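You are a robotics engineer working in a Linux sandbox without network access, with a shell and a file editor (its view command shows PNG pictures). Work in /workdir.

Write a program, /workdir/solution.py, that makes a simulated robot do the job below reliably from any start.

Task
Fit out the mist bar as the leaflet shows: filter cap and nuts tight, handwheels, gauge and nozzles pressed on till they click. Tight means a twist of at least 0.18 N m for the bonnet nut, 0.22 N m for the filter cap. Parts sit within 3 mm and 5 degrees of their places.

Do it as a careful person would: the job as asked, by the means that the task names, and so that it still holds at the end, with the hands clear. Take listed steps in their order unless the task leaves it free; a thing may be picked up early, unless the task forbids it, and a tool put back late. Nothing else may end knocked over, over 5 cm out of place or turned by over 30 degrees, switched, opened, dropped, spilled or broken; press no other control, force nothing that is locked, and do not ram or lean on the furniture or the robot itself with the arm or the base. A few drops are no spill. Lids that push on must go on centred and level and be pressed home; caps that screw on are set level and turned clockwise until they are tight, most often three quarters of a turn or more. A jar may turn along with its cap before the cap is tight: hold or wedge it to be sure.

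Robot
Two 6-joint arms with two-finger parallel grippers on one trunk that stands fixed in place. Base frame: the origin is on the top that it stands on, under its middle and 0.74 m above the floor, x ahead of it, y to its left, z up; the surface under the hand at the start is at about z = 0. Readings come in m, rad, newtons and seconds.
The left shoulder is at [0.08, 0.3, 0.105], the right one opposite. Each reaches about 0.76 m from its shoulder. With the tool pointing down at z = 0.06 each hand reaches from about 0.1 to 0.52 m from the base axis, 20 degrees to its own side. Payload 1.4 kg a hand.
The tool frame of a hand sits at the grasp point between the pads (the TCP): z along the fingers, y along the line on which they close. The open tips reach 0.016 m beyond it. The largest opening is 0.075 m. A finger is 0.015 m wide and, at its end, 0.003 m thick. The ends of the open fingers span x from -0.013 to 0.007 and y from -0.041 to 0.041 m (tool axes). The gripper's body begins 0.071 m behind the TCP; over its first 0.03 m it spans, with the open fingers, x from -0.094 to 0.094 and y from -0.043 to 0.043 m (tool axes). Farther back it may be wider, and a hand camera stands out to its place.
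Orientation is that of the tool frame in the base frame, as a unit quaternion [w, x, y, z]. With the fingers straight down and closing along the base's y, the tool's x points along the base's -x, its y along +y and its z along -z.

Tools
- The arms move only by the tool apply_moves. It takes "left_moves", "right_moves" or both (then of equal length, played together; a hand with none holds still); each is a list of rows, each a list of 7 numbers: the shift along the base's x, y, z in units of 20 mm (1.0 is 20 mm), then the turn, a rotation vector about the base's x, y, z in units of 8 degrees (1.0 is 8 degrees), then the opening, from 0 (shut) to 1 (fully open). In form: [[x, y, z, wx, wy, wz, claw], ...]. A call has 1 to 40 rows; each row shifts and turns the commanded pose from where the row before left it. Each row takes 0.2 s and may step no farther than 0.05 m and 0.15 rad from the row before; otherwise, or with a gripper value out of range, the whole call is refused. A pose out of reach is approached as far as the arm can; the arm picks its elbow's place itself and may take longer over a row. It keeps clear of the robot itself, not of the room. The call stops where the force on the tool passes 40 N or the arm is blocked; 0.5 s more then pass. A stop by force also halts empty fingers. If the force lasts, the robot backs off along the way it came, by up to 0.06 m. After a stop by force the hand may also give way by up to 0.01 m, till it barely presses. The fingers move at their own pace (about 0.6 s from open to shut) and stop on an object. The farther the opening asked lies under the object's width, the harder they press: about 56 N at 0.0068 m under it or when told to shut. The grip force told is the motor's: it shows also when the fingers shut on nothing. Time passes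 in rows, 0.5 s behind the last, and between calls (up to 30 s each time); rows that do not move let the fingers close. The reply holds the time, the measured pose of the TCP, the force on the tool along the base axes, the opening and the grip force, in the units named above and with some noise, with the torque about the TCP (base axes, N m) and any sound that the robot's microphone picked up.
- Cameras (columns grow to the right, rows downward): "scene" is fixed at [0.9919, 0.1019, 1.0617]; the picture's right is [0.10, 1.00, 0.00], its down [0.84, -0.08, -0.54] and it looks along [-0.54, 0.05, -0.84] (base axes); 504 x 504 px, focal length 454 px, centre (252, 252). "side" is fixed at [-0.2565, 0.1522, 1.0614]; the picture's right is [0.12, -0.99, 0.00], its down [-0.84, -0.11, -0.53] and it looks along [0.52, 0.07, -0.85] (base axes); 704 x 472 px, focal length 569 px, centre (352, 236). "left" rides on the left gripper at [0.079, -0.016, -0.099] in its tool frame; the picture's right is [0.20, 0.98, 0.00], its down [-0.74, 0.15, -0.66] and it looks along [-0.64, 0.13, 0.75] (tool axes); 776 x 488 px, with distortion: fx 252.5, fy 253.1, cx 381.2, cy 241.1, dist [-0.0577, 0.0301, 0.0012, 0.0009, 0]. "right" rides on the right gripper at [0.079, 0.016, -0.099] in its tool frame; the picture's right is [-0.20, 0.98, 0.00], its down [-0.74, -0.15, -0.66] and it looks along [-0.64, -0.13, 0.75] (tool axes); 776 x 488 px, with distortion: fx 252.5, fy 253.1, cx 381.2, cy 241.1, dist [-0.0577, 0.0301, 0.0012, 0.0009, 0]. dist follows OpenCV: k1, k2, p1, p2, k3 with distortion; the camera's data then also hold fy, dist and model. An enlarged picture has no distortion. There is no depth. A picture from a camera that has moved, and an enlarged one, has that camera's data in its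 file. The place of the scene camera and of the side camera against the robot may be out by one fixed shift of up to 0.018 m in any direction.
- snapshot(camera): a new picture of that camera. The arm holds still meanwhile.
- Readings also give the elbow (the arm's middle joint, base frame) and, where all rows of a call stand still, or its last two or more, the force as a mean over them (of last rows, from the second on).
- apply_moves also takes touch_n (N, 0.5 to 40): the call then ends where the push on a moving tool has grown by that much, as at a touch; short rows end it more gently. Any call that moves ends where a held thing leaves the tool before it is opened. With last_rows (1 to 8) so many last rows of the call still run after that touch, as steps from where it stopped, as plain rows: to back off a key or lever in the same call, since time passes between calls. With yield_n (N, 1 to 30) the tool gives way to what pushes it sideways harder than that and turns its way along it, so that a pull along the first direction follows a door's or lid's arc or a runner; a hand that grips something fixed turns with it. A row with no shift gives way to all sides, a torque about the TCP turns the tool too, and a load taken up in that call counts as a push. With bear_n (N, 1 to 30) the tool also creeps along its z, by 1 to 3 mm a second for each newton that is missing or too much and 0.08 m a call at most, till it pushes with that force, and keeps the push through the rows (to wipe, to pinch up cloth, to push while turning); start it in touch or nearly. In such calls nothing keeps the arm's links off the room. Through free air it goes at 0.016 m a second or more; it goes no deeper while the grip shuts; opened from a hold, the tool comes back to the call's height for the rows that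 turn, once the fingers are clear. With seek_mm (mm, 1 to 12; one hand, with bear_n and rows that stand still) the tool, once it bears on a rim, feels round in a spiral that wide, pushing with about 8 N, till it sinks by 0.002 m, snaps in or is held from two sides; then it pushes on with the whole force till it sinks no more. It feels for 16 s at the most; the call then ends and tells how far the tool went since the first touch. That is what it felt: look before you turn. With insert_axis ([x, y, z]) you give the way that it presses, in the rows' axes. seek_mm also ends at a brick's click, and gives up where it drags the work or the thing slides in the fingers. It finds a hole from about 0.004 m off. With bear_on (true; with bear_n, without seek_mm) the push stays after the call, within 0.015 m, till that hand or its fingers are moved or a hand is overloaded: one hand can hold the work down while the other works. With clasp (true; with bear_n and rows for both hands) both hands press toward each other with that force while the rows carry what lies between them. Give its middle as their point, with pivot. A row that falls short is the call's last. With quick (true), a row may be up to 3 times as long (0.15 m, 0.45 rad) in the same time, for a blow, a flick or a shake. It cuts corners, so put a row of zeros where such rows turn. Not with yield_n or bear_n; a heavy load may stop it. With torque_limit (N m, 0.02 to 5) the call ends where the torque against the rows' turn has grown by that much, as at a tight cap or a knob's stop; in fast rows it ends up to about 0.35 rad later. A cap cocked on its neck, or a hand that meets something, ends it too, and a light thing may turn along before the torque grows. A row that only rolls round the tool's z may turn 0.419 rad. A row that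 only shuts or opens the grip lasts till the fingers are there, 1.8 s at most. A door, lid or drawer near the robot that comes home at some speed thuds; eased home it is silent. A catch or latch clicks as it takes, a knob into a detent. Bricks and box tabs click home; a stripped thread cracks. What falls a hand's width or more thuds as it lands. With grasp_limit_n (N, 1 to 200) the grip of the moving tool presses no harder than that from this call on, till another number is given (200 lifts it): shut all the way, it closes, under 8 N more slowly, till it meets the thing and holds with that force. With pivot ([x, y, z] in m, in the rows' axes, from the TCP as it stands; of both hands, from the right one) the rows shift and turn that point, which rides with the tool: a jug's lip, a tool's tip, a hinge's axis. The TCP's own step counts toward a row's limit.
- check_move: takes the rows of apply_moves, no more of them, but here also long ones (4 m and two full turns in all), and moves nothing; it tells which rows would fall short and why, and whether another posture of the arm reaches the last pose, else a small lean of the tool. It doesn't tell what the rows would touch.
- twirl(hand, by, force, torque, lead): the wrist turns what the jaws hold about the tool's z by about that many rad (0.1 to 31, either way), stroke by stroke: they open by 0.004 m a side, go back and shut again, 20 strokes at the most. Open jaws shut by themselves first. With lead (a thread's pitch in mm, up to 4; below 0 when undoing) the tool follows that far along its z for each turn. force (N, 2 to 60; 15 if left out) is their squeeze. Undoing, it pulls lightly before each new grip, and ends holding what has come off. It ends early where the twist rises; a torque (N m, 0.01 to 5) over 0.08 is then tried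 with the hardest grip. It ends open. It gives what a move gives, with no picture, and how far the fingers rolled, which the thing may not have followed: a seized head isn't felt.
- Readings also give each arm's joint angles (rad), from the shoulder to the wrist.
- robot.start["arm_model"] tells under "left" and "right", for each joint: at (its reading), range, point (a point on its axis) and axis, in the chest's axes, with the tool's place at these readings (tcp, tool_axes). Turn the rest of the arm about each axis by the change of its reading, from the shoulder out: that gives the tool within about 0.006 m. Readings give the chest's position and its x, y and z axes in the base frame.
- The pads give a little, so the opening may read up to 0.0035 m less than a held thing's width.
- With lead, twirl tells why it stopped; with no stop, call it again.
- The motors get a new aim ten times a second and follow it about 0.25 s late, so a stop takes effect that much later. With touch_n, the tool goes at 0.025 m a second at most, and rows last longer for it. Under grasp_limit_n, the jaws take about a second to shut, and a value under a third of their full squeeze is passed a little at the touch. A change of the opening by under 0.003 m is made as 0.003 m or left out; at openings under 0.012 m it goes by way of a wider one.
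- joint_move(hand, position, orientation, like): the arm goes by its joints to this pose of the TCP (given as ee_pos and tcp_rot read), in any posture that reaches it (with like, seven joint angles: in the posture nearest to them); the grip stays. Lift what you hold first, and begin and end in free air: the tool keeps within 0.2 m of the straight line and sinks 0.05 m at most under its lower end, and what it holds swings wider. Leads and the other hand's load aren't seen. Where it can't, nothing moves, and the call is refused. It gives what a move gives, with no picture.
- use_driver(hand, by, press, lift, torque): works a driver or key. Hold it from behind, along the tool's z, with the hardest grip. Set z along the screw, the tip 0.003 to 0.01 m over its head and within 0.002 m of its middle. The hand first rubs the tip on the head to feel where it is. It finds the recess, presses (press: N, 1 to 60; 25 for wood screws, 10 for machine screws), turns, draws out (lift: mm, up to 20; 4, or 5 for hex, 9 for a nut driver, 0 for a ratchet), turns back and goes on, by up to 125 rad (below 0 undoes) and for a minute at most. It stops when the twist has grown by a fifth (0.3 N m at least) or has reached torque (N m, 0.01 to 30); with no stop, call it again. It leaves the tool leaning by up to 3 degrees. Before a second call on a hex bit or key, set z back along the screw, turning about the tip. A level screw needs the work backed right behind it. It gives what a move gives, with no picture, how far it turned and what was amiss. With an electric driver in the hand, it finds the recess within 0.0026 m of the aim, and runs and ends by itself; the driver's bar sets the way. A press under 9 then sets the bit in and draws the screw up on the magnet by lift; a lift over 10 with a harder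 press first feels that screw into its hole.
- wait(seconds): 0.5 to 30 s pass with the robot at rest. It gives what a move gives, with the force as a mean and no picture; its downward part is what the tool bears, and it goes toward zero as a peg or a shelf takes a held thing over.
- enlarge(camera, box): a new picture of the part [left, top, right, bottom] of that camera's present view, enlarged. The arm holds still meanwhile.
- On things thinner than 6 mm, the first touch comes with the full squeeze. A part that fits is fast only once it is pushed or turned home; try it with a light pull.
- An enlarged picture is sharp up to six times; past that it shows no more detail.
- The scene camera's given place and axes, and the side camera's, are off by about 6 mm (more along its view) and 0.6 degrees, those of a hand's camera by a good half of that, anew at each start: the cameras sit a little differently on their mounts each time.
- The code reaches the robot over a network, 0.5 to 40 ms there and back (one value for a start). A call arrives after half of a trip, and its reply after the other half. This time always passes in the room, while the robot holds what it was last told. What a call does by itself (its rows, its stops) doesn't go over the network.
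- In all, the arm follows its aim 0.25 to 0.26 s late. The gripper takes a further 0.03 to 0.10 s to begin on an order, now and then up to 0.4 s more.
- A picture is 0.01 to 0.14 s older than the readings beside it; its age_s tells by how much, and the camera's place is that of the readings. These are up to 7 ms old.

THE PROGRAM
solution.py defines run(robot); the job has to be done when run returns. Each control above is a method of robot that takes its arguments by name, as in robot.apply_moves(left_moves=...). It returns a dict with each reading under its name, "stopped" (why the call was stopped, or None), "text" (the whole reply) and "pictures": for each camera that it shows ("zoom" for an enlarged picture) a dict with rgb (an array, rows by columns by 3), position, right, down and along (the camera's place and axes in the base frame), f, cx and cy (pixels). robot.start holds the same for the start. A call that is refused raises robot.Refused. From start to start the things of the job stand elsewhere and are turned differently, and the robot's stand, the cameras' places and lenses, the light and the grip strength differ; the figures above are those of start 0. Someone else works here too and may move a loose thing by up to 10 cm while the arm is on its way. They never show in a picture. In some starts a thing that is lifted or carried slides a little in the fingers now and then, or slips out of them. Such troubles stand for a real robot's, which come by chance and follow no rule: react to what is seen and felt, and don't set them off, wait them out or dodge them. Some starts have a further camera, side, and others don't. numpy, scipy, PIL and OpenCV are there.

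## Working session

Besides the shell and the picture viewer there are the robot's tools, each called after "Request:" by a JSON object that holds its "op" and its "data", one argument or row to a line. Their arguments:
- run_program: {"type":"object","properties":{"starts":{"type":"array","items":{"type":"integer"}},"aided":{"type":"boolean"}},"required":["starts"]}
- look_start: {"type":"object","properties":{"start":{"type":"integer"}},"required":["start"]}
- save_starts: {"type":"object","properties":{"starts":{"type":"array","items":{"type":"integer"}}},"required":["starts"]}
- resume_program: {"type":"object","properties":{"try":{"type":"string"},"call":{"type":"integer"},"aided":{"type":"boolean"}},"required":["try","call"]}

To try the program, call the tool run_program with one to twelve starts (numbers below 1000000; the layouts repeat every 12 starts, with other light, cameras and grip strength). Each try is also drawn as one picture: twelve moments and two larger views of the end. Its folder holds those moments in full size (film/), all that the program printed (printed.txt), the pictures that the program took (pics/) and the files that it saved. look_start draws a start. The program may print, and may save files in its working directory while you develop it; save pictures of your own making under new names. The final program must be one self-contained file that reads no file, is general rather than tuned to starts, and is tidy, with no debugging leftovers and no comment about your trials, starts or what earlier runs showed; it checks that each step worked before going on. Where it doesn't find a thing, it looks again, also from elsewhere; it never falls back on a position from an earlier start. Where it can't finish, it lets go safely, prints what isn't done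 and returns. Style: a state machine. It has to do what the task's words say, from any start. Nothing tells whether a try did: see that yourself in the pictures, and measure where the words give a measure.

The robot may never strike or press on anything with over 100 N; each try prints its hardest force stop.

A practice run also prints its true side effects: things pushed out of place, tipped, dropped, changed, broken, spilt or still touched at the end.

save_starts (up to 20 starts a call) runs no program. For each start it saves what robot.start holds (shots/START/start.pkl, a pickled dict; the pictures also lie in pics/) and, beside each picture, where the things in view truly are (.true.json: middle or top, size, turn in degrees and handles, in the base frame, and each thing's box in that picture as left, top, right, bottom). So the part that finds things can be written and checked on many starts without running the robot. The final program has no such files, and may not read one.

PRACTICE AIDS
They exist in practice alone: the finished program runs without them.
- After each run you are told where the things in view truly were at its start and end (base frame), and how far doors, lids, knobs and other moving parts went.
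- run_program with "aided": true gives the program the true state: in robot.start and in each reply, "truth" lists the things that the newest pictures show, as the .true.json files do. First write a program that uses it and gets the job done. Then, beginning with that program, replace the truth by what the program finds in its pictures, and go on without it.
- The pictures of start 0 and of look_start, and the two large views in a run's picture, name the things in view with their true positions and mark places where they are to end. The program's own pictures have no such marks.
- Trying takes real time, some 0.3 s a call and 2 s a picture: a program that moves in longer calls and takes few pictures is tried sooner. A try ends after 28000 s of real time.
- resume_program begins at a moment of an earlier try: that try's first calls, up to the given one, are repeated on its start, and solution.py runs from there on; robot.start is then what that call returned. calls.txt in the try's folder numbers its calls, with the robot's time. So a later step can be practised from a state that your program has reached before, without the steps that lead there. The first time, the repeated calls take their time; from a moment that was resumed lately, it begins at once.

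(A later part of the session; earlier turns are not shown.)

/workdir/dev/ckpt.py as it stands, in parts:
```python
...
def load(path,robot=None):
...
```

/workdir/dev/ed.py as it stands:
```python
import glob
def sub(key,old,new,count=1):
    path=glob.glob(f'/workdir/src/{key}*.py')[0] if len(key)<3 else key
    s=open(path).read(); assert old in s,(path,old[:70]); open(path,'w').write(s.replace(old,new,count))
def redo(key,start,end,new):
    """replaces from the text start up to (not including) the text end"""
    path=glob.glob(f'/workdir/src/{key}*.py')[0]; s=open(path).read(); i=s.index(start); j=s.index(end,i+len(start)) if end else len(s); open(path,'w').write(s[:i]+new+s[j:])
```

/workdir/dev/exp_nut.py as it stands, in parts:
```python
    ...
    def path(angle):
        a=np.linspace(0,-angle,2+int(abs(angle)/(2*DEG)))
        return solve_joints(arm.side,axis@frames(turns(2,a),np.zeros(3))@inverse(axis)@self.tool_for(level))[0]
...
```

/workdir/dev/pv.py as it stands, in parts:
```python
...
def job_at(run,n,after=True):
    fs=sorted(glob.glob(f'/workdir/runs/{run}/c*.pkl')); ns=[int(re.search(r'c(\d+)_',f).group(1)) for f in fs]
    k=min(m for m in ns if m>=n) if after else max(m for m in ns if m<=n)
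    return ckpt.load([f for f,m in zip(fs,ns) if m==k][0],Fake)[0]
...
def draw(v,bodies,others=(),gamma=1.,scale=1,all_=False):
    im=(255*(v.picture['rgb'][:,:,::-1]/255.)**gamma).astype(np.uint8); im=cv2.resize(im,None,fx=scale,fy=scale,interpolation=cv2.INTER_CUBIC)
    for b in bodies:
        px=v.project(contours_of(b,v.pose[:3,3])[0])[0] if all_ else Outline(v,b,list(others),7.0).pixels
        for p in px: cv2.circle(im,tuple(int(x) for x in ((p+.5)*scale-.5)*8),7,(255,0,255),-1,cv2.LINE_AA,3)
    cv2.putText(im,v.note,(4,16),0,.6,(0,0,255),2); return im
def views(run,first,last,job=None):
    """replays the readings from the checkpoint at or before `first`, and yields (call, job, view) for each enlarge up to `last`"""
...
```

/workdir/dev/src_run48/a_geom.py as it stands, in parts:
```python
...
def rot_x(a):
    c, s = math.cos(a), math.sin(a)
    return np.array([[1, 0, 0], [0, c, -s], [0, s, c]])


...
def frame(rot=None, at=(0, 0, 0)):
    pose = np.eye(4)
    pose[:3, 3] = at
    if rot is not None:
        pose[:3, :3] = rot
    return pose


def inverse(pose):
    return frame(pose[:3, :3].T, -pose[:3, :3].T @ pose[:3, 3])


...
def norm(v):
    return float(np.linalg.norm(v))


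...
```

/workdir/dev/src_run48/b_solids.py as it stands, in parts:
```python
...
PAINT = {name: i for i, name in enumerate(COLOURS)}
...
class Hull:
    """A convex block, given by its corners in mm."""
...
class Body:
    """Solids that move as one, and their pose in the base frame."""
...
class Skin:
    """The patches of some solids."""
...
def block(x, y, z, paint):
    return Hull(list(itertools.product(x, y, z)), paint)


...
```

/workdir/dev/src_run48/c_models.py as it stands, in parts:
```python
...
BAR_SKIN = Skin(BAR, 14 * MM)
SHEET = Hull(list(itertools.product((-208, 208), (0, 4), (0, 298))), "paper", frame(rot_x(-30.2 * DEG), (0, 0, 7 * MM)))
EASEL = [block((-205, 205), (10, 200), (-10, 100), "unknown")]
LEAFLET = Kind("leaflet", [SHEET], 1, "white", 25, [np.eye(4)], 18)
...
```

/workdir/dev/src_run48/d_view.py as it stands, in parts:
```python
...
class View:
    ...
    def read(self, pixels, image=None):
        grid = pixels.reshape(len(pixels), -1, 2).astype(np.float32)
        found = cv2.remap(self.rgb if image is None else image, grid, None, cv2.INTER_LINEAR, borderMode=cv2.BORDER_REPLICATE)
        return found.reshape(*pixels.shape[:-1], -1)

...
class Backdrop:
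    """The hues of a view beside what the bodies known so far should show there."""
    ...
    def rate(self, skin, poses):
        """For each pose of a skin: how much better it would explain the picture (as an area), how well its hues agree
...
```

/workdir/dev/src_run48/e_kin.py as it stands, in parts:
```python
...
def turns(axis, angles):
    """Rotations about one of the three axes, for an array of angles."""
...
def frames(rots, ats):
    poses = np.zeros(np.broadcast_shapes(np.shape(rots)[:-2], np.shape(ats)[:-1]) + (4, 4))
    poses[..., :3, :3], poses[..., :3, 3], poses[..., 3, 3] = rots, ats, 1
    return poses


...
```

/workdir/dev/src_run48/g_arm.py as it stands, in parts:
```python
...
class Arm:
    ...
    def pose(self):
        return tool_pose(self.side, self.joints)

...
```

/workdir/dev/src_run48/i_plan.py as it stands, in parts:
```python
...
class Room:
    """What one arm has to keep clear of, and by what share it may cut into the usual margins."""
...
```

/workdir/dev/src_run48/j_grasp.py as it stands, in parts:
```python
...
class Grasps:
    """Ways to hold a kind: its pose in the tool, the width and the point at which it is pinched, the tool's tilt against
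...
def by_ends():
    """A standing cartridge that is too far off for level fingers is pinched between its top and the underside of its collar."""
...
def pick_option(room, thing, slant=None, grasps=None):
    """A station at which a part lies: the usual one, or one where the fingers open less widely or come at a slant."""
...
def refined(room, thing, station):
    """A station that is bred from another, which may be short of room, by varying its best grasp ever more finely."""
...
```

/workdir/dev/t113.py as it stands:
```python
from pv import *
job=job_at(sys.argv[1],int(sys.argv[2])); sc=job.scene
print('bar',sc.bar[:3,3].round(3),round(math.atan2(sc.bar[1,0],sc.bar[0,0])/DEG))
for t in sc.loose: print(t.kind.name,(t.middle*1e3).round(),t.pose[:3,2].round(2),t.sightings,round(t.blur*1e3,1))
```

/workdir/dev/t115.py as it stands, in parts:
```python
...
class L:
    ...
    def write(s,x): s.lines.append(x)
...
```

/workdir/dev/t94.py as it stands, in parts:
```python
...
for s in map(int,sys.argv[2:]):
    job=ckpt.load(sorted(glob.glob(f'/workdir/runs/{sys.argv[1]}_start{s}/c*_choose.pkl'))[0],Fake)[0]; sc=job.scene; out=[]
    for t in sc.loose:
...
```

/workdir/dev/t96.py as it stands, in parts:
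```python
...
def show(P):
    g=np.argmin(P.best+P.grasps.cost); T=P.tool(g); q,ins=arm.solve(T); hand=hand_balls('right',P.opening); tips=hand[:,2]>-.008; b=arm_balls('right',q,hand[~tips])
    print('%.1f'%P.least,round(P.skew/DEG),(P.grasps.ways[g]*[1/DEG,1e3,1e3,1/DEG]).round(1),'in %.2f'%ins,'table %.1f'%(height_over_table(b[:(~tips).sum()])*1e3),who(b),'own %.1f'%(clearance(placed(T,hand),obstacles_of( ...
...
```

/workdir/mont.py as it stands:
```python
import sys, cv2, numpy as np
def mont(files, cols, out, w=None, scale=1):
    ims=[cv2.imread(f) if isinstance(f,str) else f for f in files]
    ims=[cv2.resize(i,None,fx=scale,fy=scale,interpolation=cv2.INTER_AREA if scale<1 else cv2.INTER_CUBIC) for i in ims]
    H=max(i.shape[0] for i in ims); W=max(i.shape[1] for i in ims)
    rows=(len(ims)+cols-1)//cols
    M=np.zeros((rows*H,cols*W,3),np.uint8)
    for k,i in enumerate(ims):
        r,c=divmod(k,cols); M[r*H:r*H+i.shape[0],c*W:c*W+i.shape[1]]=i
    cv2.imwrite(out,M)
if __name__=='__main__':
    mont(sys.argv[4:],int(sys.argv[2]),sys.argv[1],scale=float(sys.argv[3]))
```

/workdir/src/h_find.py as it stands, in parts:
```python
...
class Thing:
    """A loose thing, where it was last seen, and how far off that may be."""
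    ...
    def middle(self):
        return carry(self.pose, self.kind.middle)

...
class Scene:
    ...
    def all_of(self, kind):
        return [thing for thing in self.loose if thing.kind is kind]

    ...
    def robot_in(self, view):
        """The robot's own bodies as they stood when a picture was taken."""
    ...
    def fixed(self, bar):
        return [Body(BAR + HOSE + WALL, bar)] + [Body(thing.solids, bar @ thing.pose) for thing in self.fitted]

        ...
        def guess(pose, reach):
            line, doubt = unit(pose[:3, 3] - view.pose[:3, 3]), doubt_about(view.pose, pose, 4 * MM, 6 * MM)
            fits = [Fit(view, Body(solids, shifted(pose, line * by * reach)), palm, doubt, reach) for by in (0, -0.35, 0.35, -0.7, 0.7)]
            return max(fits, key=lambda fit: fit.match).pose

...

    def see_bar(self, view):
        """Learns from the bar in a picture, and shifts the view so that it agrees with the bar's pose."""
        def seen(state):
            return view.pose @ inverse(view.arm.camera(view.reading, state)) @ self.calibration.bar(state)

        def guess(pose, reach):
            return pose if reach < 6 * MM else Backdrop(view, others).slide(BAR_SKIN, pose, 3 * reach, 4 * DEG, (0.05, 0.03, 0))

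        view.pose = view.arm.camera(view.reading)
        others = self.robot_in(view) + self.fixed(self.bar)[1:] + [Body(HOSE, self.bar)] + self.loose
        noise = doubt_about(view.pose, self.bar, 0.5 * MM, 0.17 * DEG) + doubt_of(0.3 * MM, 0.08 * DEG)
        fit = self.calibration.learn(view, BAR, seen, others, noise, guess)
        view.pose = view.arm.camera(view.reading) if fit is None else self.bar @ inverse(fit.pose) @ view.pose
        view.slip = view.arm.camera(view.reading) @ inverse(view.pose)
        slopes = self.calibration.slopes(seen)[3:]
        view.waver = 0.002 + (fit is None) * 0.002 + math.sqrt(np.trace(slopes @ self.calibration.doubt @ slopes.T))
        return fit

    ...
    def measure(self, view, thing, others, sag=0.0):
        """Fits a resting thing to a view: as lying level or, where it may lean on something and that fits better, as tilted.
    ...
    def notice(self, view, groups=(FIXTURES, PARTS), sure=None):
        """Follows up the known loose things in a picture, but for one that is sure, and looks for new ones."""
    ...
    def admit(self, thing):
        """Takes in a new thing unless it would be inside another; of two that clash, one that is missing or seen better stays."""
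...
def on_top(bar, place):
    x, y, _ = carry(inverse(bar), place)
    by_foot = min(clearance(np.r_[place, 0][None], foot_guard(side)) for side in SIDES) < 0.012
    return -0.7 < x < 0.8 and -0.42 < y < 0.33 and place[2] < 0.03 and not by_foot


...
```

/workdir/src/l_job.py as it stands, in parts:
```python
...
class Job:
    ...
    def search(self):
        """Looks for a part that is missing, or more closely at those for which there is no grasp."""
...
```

```bash
cd /workdir/dev; cat t112.py; for n in 348 364 386 389; do echo == $n; python t112.py 048_start53 $n 2>&1 | cut -c1-170; python t113.py 048_start53 $n | grep -E "\[ *(7[4-9]|8)[0-9]*\. "; done
```

```text
from pv import *
job=job_at(sys.argv[1],int(sys.argv[2])); sc=job.scene; seat=job.seat
print(seat.kind.name, (sc.bar@seat.pose)[:3,3], [ (t.middle*1e3).round() for t in sc.all_of(seat.kind)], [t.pose[:3,2].round(2) for t in sc.all_of(seat.kind)])
puts=[seat_station(Room(sc,arm),seat) for arm in sc.arms]
print([p.best.min() for p in puts],[len(a.failures) for a in sc.arms],[a.joints.round(1) for a in sc.arms])
for t,p in picks_of(sc,sc.all_of(seat.kind)):
    print(t.middle.round(3),p.arm.side,p.least,p.skew/DEG,[Move(t,p,q,seat).cost for q in puts if q.arm is p.arm and q.grasps is p.grasps],sorted(set((p.grasps.tilt[np.isfinite(p.best)]/DEG).round())))
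m=plan_move(sc,seat,job.chance); print(m and (m.arm.side,m.cost,m.seat is not None,m.put.pose[:3,3],m.put.pose[:3,2]))
== 348
cartridge [ 0.481  -0.2749  0.0405] [array([ 825., -272.,   29.]), array([ 777., -247.,   29.])] [array([-0.,  0.,  1.]), array([-0.,  0.,  1.])]
[np.float64(8.28368246575059), np.float64(0.17134729863002354)] [0, 0] [array([ 0. , -0.7,  1.9,  1.4,  0. ,  0. ]), array([0.1, 0.2, 1.6, 0.8, 0. , 0.1])]
None
orange nozzle [ 749. -295.    9.] [-0.99  0.09  0.05] 8 2.4
cartridge [ 825. -272.   29.] [-0.  0.  1.] 3 3.8
cartridge [ 777. -247.   29.] [-0.  0.  1.] 1 4.5
== 364
cartridge [ 0.4321 -0.2247  0.0405] [array([ 825., -272.,   29.]), array([ 784., -244.,   29.])] [array([-0.,  0.,  1.]), array([-0., -0.,  1.])]
[np.float64(4.901793358333182), np.float64(0.042836824657505886)] [0, 0] [array([ 0. , -0.7,  1.9,  1.4,  0. ,  0. ]), array([-0. ,  0.7,  0.8,  0.7,  0. , -1.6])]
None
orange nozzle [ 749. -296.    9.] [-1.    0.09  0.05] 14 2.4
cartridge [ 825. -272.   29.] [-0.  0.  1.] 9 2.8
cartridge [ 784. -244.   29.] [-0. -0.  1.] 7 2.7
== 386
cartridge [ 0.4321 -0.2248  0.0405] [array([ 825., -272.,   29.]), array([ 784., -244.,   29.])] [array([-0.,  0.,  1.]), array([-0., -0.,  1.])]
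[np.float64(4.90274965909821), np.float64(0.042836824657505886)] [0, 0] [array([ 0.3, -0.4,  2.1,  1.3,  0.5,  0.1]), array([ 0.3,  0.3,  0.8,  1.4,  0.4, -1.2])]
None
orange nozzle [ 749. -296.    9.] [-1.    0.09  0.05] 22 2.4
cartridge [ 825. -272.   29.] [-0.  0.  1.] 16 2.8
cartridge [ 784. -244.   29.] [-0. -0.  1.] 15 2.7
== 389
cartridge [ 0.4321 -0.2248  0.0405] [array([ 825., -272.,   29.]), array([ 784., -244.,   29.])] [array([-0.,  0.,  1.]), array([-0., -0.,  1.])]
[np.float64(4.902610039649909), np.float64(0.042836824657505886)] [0, 0] [array([ 0.3, -0.4,  2.1,  1.3,  0.5,  0.1]), array([ 0.3,  0.3,  1.1,  1.2,  0. , -1.4])]
[ 0.784 -0.244  0.029] right 2.9396885074451604 0.0 [] [np.float64(62.0), np.float64(63.0), np.float64(64.0), np.float64(65.0), np.float64(66.0)]
('right', np.float64(6.890517424632631), False, array([ 0.5238, -0.4913,  0.    ]), array([0., 0., 1.]))
orange nozzle [ 749. -296.    9.] [-1.    0.09  0.05] 24 2.4
cartridge [ 825. -272.   29.] [-0.  0.  1.] 18 2.8
cartridge [ 784. -244.   29.] [-0. -0.  1.] 17 2.7
```

```bash
cd /workdir/dev; diff <(python t113.py 048_start53 386 | awk '{$NF="";$(NF-1)="";print}') <(python t113.py 048_start53 389| awk '{$NF="";$(NF-1)="";print}'); python t113.py 048_start53 386 | grep -E "rack|leaflet"; cat > /tmp/t.py <<'EOF'
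from pv import *
for n in (386,389):
    job=job_at('048_start53',n); sc=job.scene; arm=sc.arms[1]
    t=[t for t in sc.all_of(CARTRIDGE) if abs(t.middle[0]-.784)<.01][0]
    room=Room(sc,arm,[t]); loose=Room(sc,arm,[t],2.0)
    print(n,[pick_option(room,t).least,pick_option(room,t,0.).least],[round(pick_option(loose,t,s).least,1) for s in (0.,12*DEG,-12*DEG)], pick_option(Room(sc, arm, [t], 0.4), t, grasps=Grasps(by_ends())).least)
    st=pick_option(loose,t,0.); r=refined(room,t,st); print(r.least, st.grasps.ways[np.argmin(st.best+st.grasps.cost)])
EOF
PYTHONPATH=. python /tmp/t.py
```

```text
20d19
< bonnet nut [ 667. -127. 8.] [0. 0. 1.]  
22,23c21
< bonnet nut [ 724. -165. 8.] [ 0. -0. 1.]  
< bonnet nut [555. -6. 8.] [-0. 0. 1.]  
---
> leaflet [609. -22. 135.] [0. 0. 1.]  
big rack [ 696. -404.   12.] [0. 0. 1.] 23 3.8
ring rack [154.  81.  17.] [ 0. -0.  1.] 5 2.6Traceback (most recent call last):
  File "/tmp/t.py", line 1, in <module>
    from pv import *
  File "/workdir/dev/pv.py", line 2, in <module>
    from t23 import *
  File "/workdir/dev/t23.py", line 3, in <module>
    from rep import *
  File "/workdir/dev/rep.py", line 1, in <module>
    from barmodel import *
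  File "/workdir/dev/barmodel.py", line 2, in <module>
    from lib import *
  File "/workdir/dev/lib.py", line 15, in <module>
    for _f in sorted(glob.glob('/workdir/src/*.py')): exec(compile(open(_f).read(),_f,'exec'))
                                                      ~~~~^^^^^^^^^^^^^^^^^^^^^^^^^^^^^^^^^^^^
  File "/workdir/src/a_geom.py", line 8, in <module>
    import cv2
ModuleNotFoundError: No module named 'cv2'
```

```bash
cd /workdir/dev; grep -a -h " known " ../runs/048_*/log.txt ../runs/045_*/log.txt | cut -c1-150; cat ../src/k_survey.py
```

```text
71 t193 known 11 [('ring rack', 0), ('gauge', 2), ('sealing ring', 0)]
55 t133 known 4 []
76 t192 known 11 []
72 t176 known 11 []
55 t146 known 4 []
74 t182 known 11 [('leaflet', 0), ('filter cap', 2)]
56 t164 known 4 []
80 t215 known 11 []
73 t172 known 11 []
69 t188 known 11 []
61 t157 known 6 []
69 t182 known 10 []
71 t187 known 11 [('ring rack', 0)]
55 t130 known 4 []
74 t175 known 11 [('bonnet nut', 5)]
75 t182 known 11 [('ring rack', 0)]
73 t204 known 11 [('blue nozzle', 1), ('bonnet nut', 5)]
53 t134 known 4 [('bonnet nut', 5)]
71 t190 known 11 [('blue nozzle', 1)]
56 t145 known 4 []
74 t175 known 11 [('cartridge', 3)]
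56 t151 known 4 []
78 t202 known 11 [('leaflet', 0), ('gauge', 2), ('bonnet nut', 8)]


# ---------------------------------------------------------------- looking round

MARKS = np.array([(x, y, 40) for x, y in VALVES_AT + [FILTER_AT, GAUGE_AT] + [at for at, _ in NOZZLES_AT]]) * MM


class Survey:
    """Looks round: finds the bar, calibrates the arms on it and finds the loose things."""

    def __init__(self, scene):
        self.scene, self.chance = scene, np.random.default_rng(1)

    def find_bar(self):
        scene = self.scene
        for swing in (0, 0.5, -0.5, 1.0, -1.0):
            for arm in scene.arms:
                arm.follow((PARKED + [swing, 0, 0, 0, 0, 0], FAST), rest=3)
            if scene.spot_bar([scene.look(arm) for arm in scene.arms]):
                return True
        return False

    def bar_outlooks(self, room, count, near):
        """Postures that show the bar, from near or from wherever, and differ from one another as much as can be."""
        marks, joints = carry(self.scene.bar, MARKS), room.outlooks(self.chance, 2500)
        views = [room.camera_view(q) for q in joints]
        worth = np.array([(past_fingers(view, marks) * sight_of(view, marks) ** (1 if near else 0.15)).sum() for view in views])
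        joints = joints[np.argsort(-worth)[:max(count, min((8 if near else 60) * count, (worth > 0.6 * worth.max()).sum()))]]
        chosen = [joints[0]]
        while len(chosen) < min(count, len(joints)):
            apart = np.linalg.norm((joints[:, None] - chosen) * [1, 1, 1, 1.5, 1.5, 0.7], axis=-1).min(1)
            chosen.append(joints[np.argmax(apart)])
        ordered = [chosen.pop(0)]
        while chosen:
            ordered.append(chosen.pop(np.argmin([norm(q - ordered[-1]) for q in chosen])))
        return ordered

    def look_at_bar(self, arm):
        """A picture of the bar, enlarged if that is far."""
        return self.scene.look(arm, carry(self.scene.bar, MARKS), 0.06)

    def calibrate(self):
        """Learns each arm's errors from its fingers and from views of the bar."""
        scene, finger_views, bar_views = self.scene, [], []
        arms = sorted(scene.arms, key=lambda arm: norm(shoulder(arm.side) - scene.bar[:3, 3]))
        for arm in arms:
            for joints in self.bar_outlooks(Room(scene, arm), 7, arm is arms[0]):
                if Room(scene, arm).travel(joints, rest=4):
                    bar_views.append(self.look_at_bar(arm))
                    if sum(view.arm is arm for view in finger_views) < 3:
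                        finger_views.append(scene.look(arm, carry(arm.pose, [(0, -0.04, 0.01), (0, 0.04, 0.01), (0, 0, -0.04)]), 0.015))
                        scene.see_fingers(finger_views[-1])
                    scene.see_bar(bar_views[-1])
            Room(scene, arm).travel(PARKED)
        scene.calibration.loosen()
        for view in finger_views:
            scene.see_fingers(view)
        sound = [view.arm for view in bar_views if scene.see_bar(view)]
        note('bar views', [arm.side[0] for arm in sound], 'of', len(bar_views))  #D
        for groups in ((FIXTURES,), (FIXTURES, PARTS)):
            for view in bar_views:
                scene.see_bar(view)
                scene.notice(view, groups)
        return sound.count(arms[0]) >= 3

    def complete(self):
        """Tells whether all things are known, with those that are fitted."""
        scene = self.scene
        known = [thing.kind for thing in scene.loose if thing.sightings] + [thing.kind for thing in scene.fitted]
        return all(known.count(kind) >= kind.count for kind in FIXTURES + PARTS)

    def wanted(self):
        """The places of the table, and how much each is still worth a look."""
        cells = carry(self.scene.bar, CELLS)
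        out = np.min([np.linalg.norm(cells - shoulder(side), axis=1) for side in SIDES], 0)
        return cells, self.scene.unseen * (out < 0.86)

    def glance(self, arm):
        """Takes in what a hand sees from where it is: the whole picture, then enlarged what that shows poorly."""
        scene = self.scene
        first = wide = scene.look(arm)
        marks = carry(scene.bar, MARKS)
        if past_fingers(wide, marks).mean() > 0.5 and norm(marks.mean(0) - wide.pose[:3, 3]) > 0.45:
            first = self.look_at_bar(arm)
        scene.see_bar(first)
        wide.pose, wide.waver = first.pose, first.waver
        scene.notice(wide)
        cells, _ = self.wanted()
        pixels = wide.project(cells)[0] / [wide.width, wide.height]
        for _ in range(3):
            worth = self.wanted()[1] * wide.open_cells * (sight_of(wide, cells, 2.6) - sight_of(wide, cells))
            index = np.flatnonzero(worth > 0.02)
            gains = (np.abs(pixels[index, None] - pixels[index]).max(-1) < 0.16) @ worth[index]
            if not len(index) or gains.max() < 10:
                break
            view = scene.look(arm, cells[index[np.argmax(gains)]], closest=2.6)
            view.pose, view.waver = first.pose, first.waver
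            scene.notice(view)

    def look_further(self, places=None):
        """Looks at some places, or else at what hasn't been seen well. Tells whether there was a way to do so."""
        scene, options = self.scene, []
        cells, worth = self.wanted() if places is None else (places, np.ones(len(places)))
        for arm in scene.arms:
            room = Room(scene, arm)
            for joints in room.outlooks(self.chance) if not arm.held else ():
                view = room.camera_view(joints)
                options.append(((past_fingers(view, cells) * sight_of(view, cells)) @ worth / (4 + np.abs(joints - arm.joints).max()), arm, joints))
        for _, arm, joints in sorted(options, key=lambda option: -option[0])[:12]:
            if Room(scene, arm).travel(joints, rest=3):
                self.glance(arm)
                for place in () if places is None else places:
                    view = scene.look(arm, place, 0.1)
                    scene.see_bar(view)
                    scene.notice(view)
                return True
        return False
```

```bash
cd /workdir/dev; cat > t120.py <<'EOF'
"""t120 RUN_start first last: how the leaflet is tried in recorded views (scene of the checkpoint after the survey, without leaflet)"""
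from pv import *
import lib
run=sys.argv[1]; base=job_at(run,int(sys.argv[3])); ims=[]
L=pickle.load(open(f'/workdir/runs/{run}/log.pkl','rb'))['log']
for n,job,v in views(run,int(sys.argv[2]),int(sys.argv[3]),job_at(run,int(sys.argv[3]))):
    sc=job.scene; sc.loose=[t for t in sc.loose if t.kind in RACKS]
    if v.zoom>3.5: continue
    sc.see_bar(v); fixed=sc.robot_in(v)+sc.fixed(sc.bar); bd=Backdrop(v,fixed)
    spots=sorted(bd.spots(LEAFLET.hue,.3*LEAFLET.spot),key=lambda s:-s[1]); out=[]; bodies=[]
    for px,size,place in spots[:3]:
        if not on_top(sc.bar,place): out.append(f'off{size*1e3:.0f}'); continue
        g=sc.guess(bd,LEAFLET,np.eye(4),0,LEAFLET.hue,px) if .3<size/LEAFLET.spot<7 else None
        if g:
            a=bd.rate(LEAFLET.skin,g[1].pose[None]); bodies.append(Body(g[1].solids,g[1].pose)); m=sc.measure(v,g[1],fixed); out.append(f'{size*1e3:.0f}: agree {a[1][0]:.2f} seen {a[2][0]:.2f} m {m:.2f} at {(g[1].middle*1e3).round()[:2]}')
        else: out.append(f'none{size*1e3:.0f}')
    print(n,v.arm.side[0],round(v.zoom,1),out)
    if len(sys.argv)>4 and str(n) in sys.argv[4].split(','): ims.append(draw(v,bodies,all_=True,scale=.7))
if ims: mont(ims,3,'/workdir/v/m.png')
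EOF
python t120.py 048_start53 1 74 5,9,12,16,18,47 2>&1 | cut -c1-170
```

```text
3 l 1.0 []
4 r 1.0 ['off28', 'none9', 'none8']
6 r 1.5 ['none13', 'none8']
7 r 3.1 ['none8']
9 r 1.5 ['none24']
10 r 3.1 []
12 r 1.3 ['32: agree 0.88 seen 0.64 m 0.48 at [588. 100.]']
13 r 3.1 ['none29']
15 r 1.5 ['none23']
17 r 1.7 ['none24', 'off11', 'off10']
19 r 1.0 ['off41', 'none8']
21 r 1.0 ['off35', 'none12', 'none9']
24 l 1.7 ['none14']
25 l 3.1 []
28 l 2.3 ['none11']
29 l 3.0 []
31 l 2.2 []
32 l 3.0 []
34 l 2.2 ['none13', 'none12']
36 l 2.1 ['off52', 'none12', 'none8']
40 l 3.1 ['none22']
43 l 1.0 ['none8']
45 l 1.0 ['off51', 'none13']
46 l 2.6 []
48 r 1.0 []
49 r 2.6 []
52 l 1.0 ['off9', 'off8', 'none8']
54 r 1.0 []
55 r 2.6 []
58 l 1.0 ['none18', 'none16', 'none11']
60 l 1.0 ['none8']
64 l 1.0 []
66 r 1.0 []
69 l 1.0 ['none13']
70 l 2.6 []
72 l 1.0 ['none14']
74 l 1.0 ['none12', 'none8']
```

```bash
cd /workdir/dev; python t120.py 048_start53 1 74 4,6,9,12,15,17,19,36,58 >/dev/null 2>&1; python - <<'EOF'
from pv import *
import glob
for s in range(48,60):
    f=sorted(glob.glob(f'/workdir/runs/048_start{s}/c*_finish.pkl'))[-1]; sc=ckpt.load(f,Fake)[0].scene
    for l in sc.all_of(LEAFLET):
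        p=inverse(sc.bar)@l.pose; print(s,(p[:2,3]*1e3).round(),round(math.atan2(p[1,0],p[0,0])/DEG),l.sightings)
EOF
```

```text
48 [131. 188.] -2 20
49 [ 73. 201.] 2 6
50 [ 29. 188.] 2 5
51 [ 35. 203.] 1 17
52 [ 76. 193.] 4 5
53 [ 48. 191.] 1 0
54 [ 37. 204.] 2 8
55 [ 83. 148.] -4 0
56 [ 35. 181.] -1 17
57 [ 37. 196.] -3 11
58 [ 65. 184.] -3 11
59 [ 40. 173.] 0 9
```

View /workdir/v/m.png

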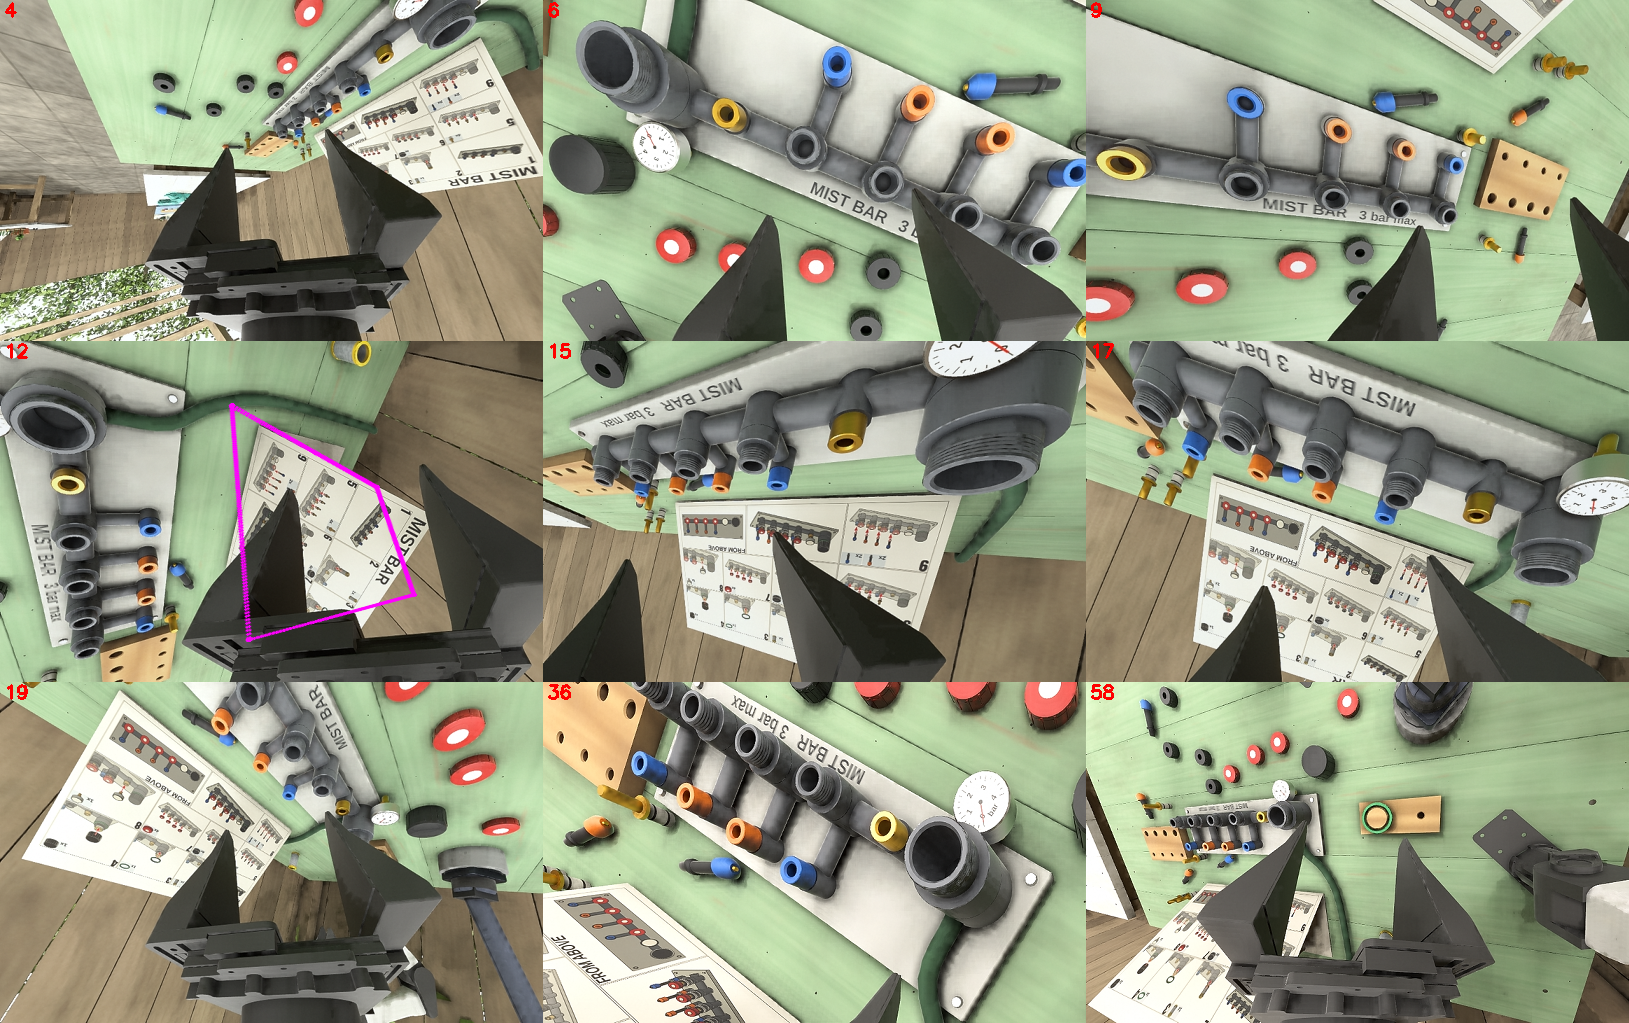

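```bash
cd /workdir/dev; cat > t121.py <<'EOF'
"""t121 RUN kindname: history of a fixture over the choose checkpoints"""
from pv import *
import glob
kind=next(k for k in FIXTURES if k.name.startswith(sys.argv[2]))
for d in sorted(glob.glob(f'/workdir/runs/{sys.argv[1]}_start*')):
    out=[]; last=None
    for f in sorted(glob.glob(d+'/c*_choose.pkl')):
        sc=ckpt.load(f,Fake)[0].scene; now=[]
        for l in sc.loose:
            if l.kind.name==kind.name:
                p=inverse(sc.bar)@l.pose; now+=[*(p[:2,3]*1e3),math.atan2(p[1,0],p[0,0])/DEG]
        if last is None or len(now)!=len(last) or now and np.abs(np.subtract(now,last)).max()>8:
            out.append(f"{int(f.split('/c')[-1][:4])}:{np.round(now).astype(int).tolist()}".replace(' ','')); last=now
    print(d[-2:],*out)
EOF
python t121.py 048 leaflet; python t121.py 045 leaflet
```

```text
48 71:[132,193,-2] 129:[132,184,-1]
49 55:[74,201,2]
50 76:[30,190,2]
51 72:[36,203,0]
52 55:[77,192,4]
53 74:[] 389:[48,191,1]
54 56:[37,204,2]
55 80:[84,147,-4]
56 73:[36,180,-1]
57 69:[34,194,-3]
58 61:[65,184,-3]
59 69:[40,172,0]
36 71:[131,192,-2]
37 55:[84,202,2]
38 74:[30,190,2]
39 75:[48,205,0]
40 73:[13,188,4]
41 53:[49,198,3]
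42 71:[49,205,2]
43 56:[41,149,-4]
44 74:[36,181,-2]
45 56:[35,195,-3]
47 78:[] 821:[40,171,0]
```

```bash
cd /workdir/dev; sed -n '/^class Skin/,/^def /p' ../src/b_solids.py | head -40; cat > t122.py <<'EOF'
from pv import *
import glob,time
WHITE=copy.copy(LEAFLET.skin); WHITE.paint=np.full_like(WHITE.paint,PAINT['white'])
def spot(self,views):
    backdrops = [Backdrop(view, self.robot_in(view) + self.fixed(self.bar)) for view in views]
    place, steps = np.array([0.05, 0.19, 0]), np.array(list(itertools.product(range(-3, 4), range(-2,3), range(-2,3))))
    for size in (1, 0.4, 0.16):
        places = place + size * steps * [0.05, 0.03, 6 * DEG]
        poses = self.bar @ frames(turns(2, places[:, 2]), places * [1, 1, 0])
        _,agree,seen = np.array([backdrop.rate(WHITE, poses) for backdrop in backdrops]).transpose(1,0,2)
        best=np.argmax((agree*seen).sum(0)); place = places[best]
    return place,(agree*seen).sum(0)[best]/seen.sum(0)[best],seen.sum(0)[best]
for lay in range(12):
  for d in sorted(glob.glob('/workdir/runs/04[58]_start*')):
    if int(d[-2:])%12!=lay or not os.path.exists(d+'/log.txt'): continue
    run=d.split('/')[-1]; txt=open(d+'/log.txt',errors='replace').read()
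    if 'bar views' not in txt: continue
    last=int(re.search(r'(\d+) t\d+ bar views',txt).group(1)); job=job_at(run,last); sc=job.scene; old=[inverse(sc.bar)@l.pose for l in sc.all_of(LEAFLET)]; vs=[]
    for n,_,v in views(run,5,last,job):
        if not 2.95<v.zoom<3.15: sc.see_bar(v); vs.append(v)
    t=time.time(); p,a,s=spot(sc,vs)
    print(lay,run,len(vs),(p*[1e3,1e3,1/DEG]).round(),'agree %.2f seen %.1f'%(a,s),'was',[(o[:2,3]*1e3).round().tolist()+[round(math.atan2(o[1,0],o[0,0])/DEG)] for o in old],'%.1fs'%(time.time()-t))
EOF
python t122.py
```

```text
class Skin:
    """The patches of some solids."""

    def __init__(self, solids, spacing):
        rows = []
        for solid in solids:
            patches = np.array(list(solid.skin(spacing)))
            rows.append(np.c_[carry(solid.pose, patches[:, :3]), patches[:, 3:6] @ solid.pose[:3, :3].T, patches[:, 6]])
        rows = np.concatenate(rows)
        self.points, self.faces, self.paint = rows[:, :3], rows[:, 3:6], rows[:, 6].astype(int)


def block(x, y, z, paint):
0 045_start36 16 [114. 195.  -3.] agree 0.88 seen 5.3 was [[131.0, 192.0, -2]] 1.8s
0 048_start48 18 [120. 190.  -3.] agree 0.85 seen 4.4 was [[132.0, 193.0, -2]] 1.8s
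1 045_start37 16 [ 70. 203.  -0.] agree 0.84 seen 5.8 was [[84.0, 202.0, 2]] 1.6s
1 048_start49 16 [ 70. 203.   1.] agree 0.86 seen 5.9 was [[74.0, 201.0, 2]] 1.7s
2 045_start38 15 [ 20. 190.   1.] agree 0.86 seen 3.9 was [[30.0, 190.0, 2]] 1.6s
2 048_start50 13 [ 28. 185.   2.] agree 0.87 seen 3.3 was [[30.0, 190.0, 2]] 1.3s
3 045_start39 14 [112. 254.  18.] agree 0.81 seen 6.6 was [[48.0, 205.0, 0]] 1.5s
3 048_start51 16 [ 42. 203.   1.] agree 0.87 seen 7.0 was [[36.0, 203.0, 0]] 1.7s
4 045_start40 18 [ 88. 191.   6.] agree 0.89 seen 6.6 was [[13.0, 188.0, 4]] 1.9s
4 048_start52 16 [ 88. 195.   6.] agree 0.89 seen 6.3 was [[77.0, 192.0, 4]] 1.7s
5 045_start41 18 [ 42. 195.   0.] agree 0.86 seen 5.9 was [[49.0, 198.0, 3]] 1.9s
5 048_start53 13 [ 42. 195.   0.] agree 0.87 seen 4.4 was [] 1.4s
6 045_start42 13 [ 38. 208.   1.] agree 0.87 seen 5.5 was [[49.0, 205.0, 2]] 1.4s
6 048_start54 15 [ 38. 208.   1.] agree 0.86 seen 5.7 was [[37.0, 204.0, 2]] 1.6s
7 045_start43 17 [ 58. 148.  -3.] agree 0.87 seen 4.1 was [[41.0, 149.0, -4]] 1.9s
7 048_start55 13 [ 48. 148.  -4.] agree 0.84 seen 3.9 was [[84.0, 147.0, -4]] 1.4s
8 045_start44 15 [ 38. 178.  -0.] agree 0.88 seen 6.6 was [[36.0, 181.0, -2]] 1.6s
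8 048_start56 15 [148. 232.  19.] agree 0.76 seen 7.8 was [[36.0, 180.0, -1]] 1.6s
9 045_start45 14 [ 20. 201.  -5.] agree 0.87 seen 5.2 was [[35.0, 195.0, -3]] 1.5s
9 048_start57 14 [ 30. 197.  -3.] agree 0.82 seen 4.8 was [[34.0, 194.0, -3]] 1.4s
10 048_start58 15 [ 72. 183.  -2.] agree 0.82 seen 6.0 was [[65.0, 184.0, -3]] 1.6s
11 045_start47 18 [ 50. 171.   1.] agree 0.86 seen 5.3 was [] 1.9s
11 048_start59 18 [ 50. 171.   1.] agree 0.87 seen 5.2 was [[40.0, 172.0, 0]] 1.9s
```

```bash
cd /workdir/dev; python - <<'EOF'
s=open('t122.py').read()
s=s.replace("""        best=np.argmax((agree*seen).sum(0)); place""","""        far=np.linalg.norm(np.array([view.pose[:3,3] for view in views])[:,None]-(poses@np.r_[LEAFLET.middle,1])[:,:3],axis=-1)
        best=np.argmax((agree*seen*(far.mean(1,keepdims=True)/far)**2).sum(0)); place""").replace("(1, 0.4, 0.16)","(1, 0.5, 0.2)").replace("0.03, 6 * DEG","0.025, 5 * DEG")
open('t122.py','w').write(s)
EOF
python t122.py | cut -c1-100
```

```text
0 045_start36 16 [125. 190.  -2.] agree 0.89 seen 5.3 was [[131.0, 192.0, -2]] 1.6s
0 048_start48 18 [125. 190.  -2.] agree 0.86 seen 4.4 was [[132.0, 193.0, -2]] 1.8s
1 045_start37 16 [ 85. 198.   2.] agree 0.82 seen 5.9 was [[84.0, 202.0, 2]] 1.7s
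1 048_start49 16 [ 90. 197.   4.] agree 0.86 seen 5.9 was [[74.0, 201.0, 2]] 1.6s
2 045_start38 15 [ 25. 190.   2.] agree 0.86 seen 3.9 was [[30.0, 190.0, 2]] 1.6s
2 048_start50 13 [ 25. 185.   2.] agree 0.88 seen 3.4 was [[30.0, 190.0, 2]] 1.4s
3 045_start39 14 [ 50. 202.   4.] agree 0.85 seen 6.4 was [[48.0, 205.0, 0]] 1.5s
3 048_start51 16 [ 50. 198.   5.] agree 0.83 seen 7.1 was [[36.0, 203.0, 0]] 1.7s
4 045_start40 18 [ 85. 190.   6.] agree 0.88 seen 6.6 was [[13.0, 188.0, 4]] 1.9s
4 048_start52 16 [ 85. 190.   6.] agree 0.89 seen 6.4 was [[77.0, 192.0, 4]] 1.8s
5 045_start41 18 [ 40. 195.   0.] agree 0.85 seen 5.9 was [[49.0, 198.0, 3]] 1.9s
5 048_start53 13 [ 40. 195.   0.] agree 0.85 seen 4.4 was [] 1.4s
6 045_start42 13 [ 35. 202.   2.] agree 0.85 seen 5.5 was [[49.0, 205.0, 2]] 1.4s
6 048_start54 15 [ 40. 202.   3.] agree 0.86 seen 5.8 was [[37.0, 204.0, 2]] 1.7s
7 045_start43 17 [ 60. 148.  -3.] agree 0.86 seen 4.1 was [[41.0, 149.0, -4]] 1.8s
7 048_start55 13 [ 50. 148.  -3.] agree 0.84 seen 3.9 was [[84.0, 147.0, -4]] 1.4s
8 045_start44 15 [ 45. 178.   1.] agree 0.89 seen 6.6 was [[36.0, 181.0, -2]] 1.6s
8 048_start56 15 [ 40. 178.   0.] agree 0.86 seen 6.9 was [[36.0, 180.0, -1]] 1.6s
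9 045_start45 14 [ 35. 195.  -5.] agree 0.85 seen 5.3 was [[35.0, 195.0, -3]] 1.5s
9 048_start57 14 [ 30. 195.  -4.] agree 0.82 seen 4.9 was [[34.0, 194.0, -3]] 1.5s
10 048_start58 15 [ 75. 182.  -2.] agree 0.82 seen 6.0 was [[65.0, 184.0, -3]] 1.6s
11 045_start47 18 [ 50. 165.   4.] agree 0.84 seen 5.4 was [] 1.9s
11 048_start59 18 [ 50. 170.   2.] agree 0.88 seen 5.2 was [[40.0, 172.0, 0]] 1.9s
```

```bash
cd /workdir; cat > /tmp/e2.py <<'EOF'
import sys; sys.path.insert(0,'/workdir/dev')
from ed import *
sub('h','''    def see_bar(self, view):''','''    def spot_leaflet(self, views):
        """Looks for the leaflet behind the bar, where all views show a white sheet."""
        backdrops, eyes = [Backdrop(view, self.robot_in(view) + self.fixed(self.bar)) for view in views], [[view.pose[:3, 3]] for view in views]
        place, steps = np.array([0.05, 0.19, 0]), np.array(list(itertools.product(range(-3, 4), range(-2, 3), range(-2, 3))))
        for size in (1, 0.5, 0.2, 0.08):
            places = place + size * steps * [0.05, 0.025, 5 * DEG]
            poses = self.bar @ frames(turns(2, places[:, 2]), places * [1, 1, 0])
            _, agree, seen = np.swapaxes([backdrop.rate(BLANK_SHEET, poses) for backdrop in backdrops], 0, 1)
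            far = np.linalg.norm(eyes - (poses @ np.r_[LEAFLET.middle, 1])[:, :3], axis=-1)
            best = np.argmax((agree * seen * (far.mean(1, keepdims=True) / far) ** 2).sum(0))
            place = places[best]
        if (agree * seen)[:, best].sum() > 0.65 * max(seen[:, best].sum(), 2):
            self.admit(Thing(LEAFLET, poses[best], 1))

    def see_bar(self, view):''')
sub('c','''SHEET = Hull(list(itertools.product((-208, 208), (0, 4), (0, 298))), "paper", frame(rot_x(-30.2 * DEG), (0, 0, 7 * MM)))
''','''SHEET, BLANK = (Hull(list(itertools.product((-208, 208), (0, 4), (0, 298))), paint, frame(rot_x(-30.2 * DEG), (0, 0, 7 * MM)))
                for paint in ("paper", "white"))
BLANK_SHEET = Skin([BLANK], 18 * MM)
''')
sub('c','EASEL = [block((-205, 205),','EASEL = [block((-214, 214),')
sub('k','''        for groups in ((FIXTURES,), (FIXTURES, PARTS)):''','''        scene.spot_leaflet(bar_views)
        for groups in ((FIXTURES,), (FIXTURES, PARTS)):''')
EOF
python /tmp/e2.py; cd dev; cat > t123.py <<'EOF'
from pv import *
import glob,time
for lay in range(12):
  for d in sorted(glob.glob('/workdir/runs/04[58]_start*')):
    if int(d[-2:])%12!=lay or not os.path.exists(d+'/log.txt') or lay%2!=int(sys.argv[1]): continue
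    run=d.split('/')[-1]; txt=open(d+'/log.txt',errors='replace').read()
    if 'bar views' not in txt: continue
    last=int(re.search(r'(\d+) t\d+ bar views',txt).group(1)); job=job_at(run,last); sc=job.scene; vs=[]
    for n,_,v in views(run,5,last,job):
        if not 2.95<v.zoom<3.15: sc.see_bar(v); vs.append(v)
    sc.loose=[]; sc.spot_leaflet(vs); show=lambda:[((inverse(sc.bar)@l.pose)[:2,3]*1e3).round().astype(int).tolist()+[round(math.atan2(*(inverse(sc.bar)@l.pose)[1::-1,0])/DEG)] for l in sc.all_of(LEAFLET)]
    a=show()
    for groups in ((FIXTURES,), (FIXTURES, PARTS)):
        for v in vs: sc.see_bar(v); sc.notice(v,groups)
    print(lay,run,a,show(),[(k.name,len(sc.all_of(k))) for k in FIXTURES+PARTS if len(sc.all_of(k))>k.count])
EOF
(python t123.py 0 > /tmp/a0.txt 2>&1 &  python t123.py 1 > /tmp/a1.txt 2>&1; wait); sort -n /tmp/a0.txt /tmp/a1.txt | cut -c1-140
```

```text
0 045_start36 [[117, 190, -3]] [[129, 192, -2]] []
0 048_start48 [[125, 192, -2]] [[129, 194, -2]] []
1 045_start37 [[85, 200, 3]] [[85, 201, 2]] []
1 048_start49 [[90, 198, 4]] [[83, 202, 2]] []
2 045_start38 [[25, 186, 2]] [[21, 187, 2]] [('bonnet nut', 7)]
2 048_start50 [[25, 183, 2]] [[31, 185, 2]] []
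3 045_start39 [[46, 200, 3]] [[33, 204, 0]] []
3 048_start51 [[46, 197, 4]] [[38, 204, 0]] []
4 045_start40 [[81, 188, 6]] [[76, 192, 4]] []
4 048_start52 [[85, 192, 6]] [[77, 192, 4]] []
5 045_start41 [[40, 193, 1]] [[47, 193, 1]] []
5 048_start53 [[44, 193, 1]] [[19, 211, -6]] [('gauge', 2)]
6 045_start42 [[43, 202, 3]] [[38, 204, 2]] []
6 048_start54 [[40, 200, 3]] [[38, 203, 2]] []
7 045_start43 [[56, 148, -3]] [[50, 149, -4]] []
7 048_start55 [[54, 147, -3]] [[50, 149, -4]] []
8 045_start44 [[41, 178, 1]] [[36, 183, -2]] []
8 048_start56 [[40, 177, 0]] [[36, 181, -2]] []
9 045_start45 [[39, 195, -4]] [[34, 196, -3]] []
9 048_start57 [[30, 195, -4]] [[34, 197, -3]] []
10 048_start58 [[71, 181, -2]] [[65, 184, -3]] []
11 045_start47 [[46, 165, 3]] [[40, 172, 0]] []
11 048_start59 [[46, 166, 2]] [[40, 172, 0]] []
```

```bash
cd /workdir/dev; cat > /tmp/t.py <<'EOF'
import sys; sys.path.insert(0,'/workdir/dev')
from pv import *
run='048_start53'; last=40; job=job_at(run,last); sc=job.scene; vs=[]; ims=[]
for n,_,v in views(run,5,38,job):
    if not 2.95<v.zoom<3.15: sc.see_bar(v); vs.append(v)
sc.loose=[]; sc.spot_leaflet(vs); show=lambda:[((inverse(sc.bar)@l.pose)[:2,3]*1e3).round().astype(int).tolist()+[round(math.atan2(*(inverse(sc.bar)@l.pose)[1::-1,0])/DEG),round(l.blur*1e3,1)] for l in sc.all_of(LEAFLET)]
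for v in vs+vs:
    sc.see_bar(v); bd=Backdrop(v,sc.robot_in(v)+sc.fixed(sc.bar)); a=show(); p=sc.all_of(LEAFLET)[0].pose; sc.notice(v,(FIXTURES,)); q=sc.all_of(LEAFLET)[0].pose
    if a!=show(): print(v.note,a,show(),np.round(bd.rate(LEAFLET.skin,np.array([p,q]))[1:],2).tolist(),np.round(bd.rate(BLANK_SHEET,np.array([p,q]))[1],2))
EOF
python /tmp/t.py
```

```text
15 [[44, 193, 1, 10.0]] [[45, 189, 0, 7.5]] [[0.97, 0.99], [0.73, 0.73]] [0.87 0.87]
17 [[45, 189, 0, 7.5]] [[47, 190, 1, 7.2]] [[0.98, 0.98], [0.84, 0.84]] [0.86 0.86]
19 [[47, 190, 1, 7.2]] [[48, 190, 1, np.float64(6.3)]] [[0.98, 0.98], [0.83, 0.84]] [0.9  0.85]
31 [[48, 190, 1, np.float64(6.3)]] [[19, 211, -6, np.float64(4.6)]] [[0.78, 0.93], [0.64, 0.56]] [0.64 0.55]
```

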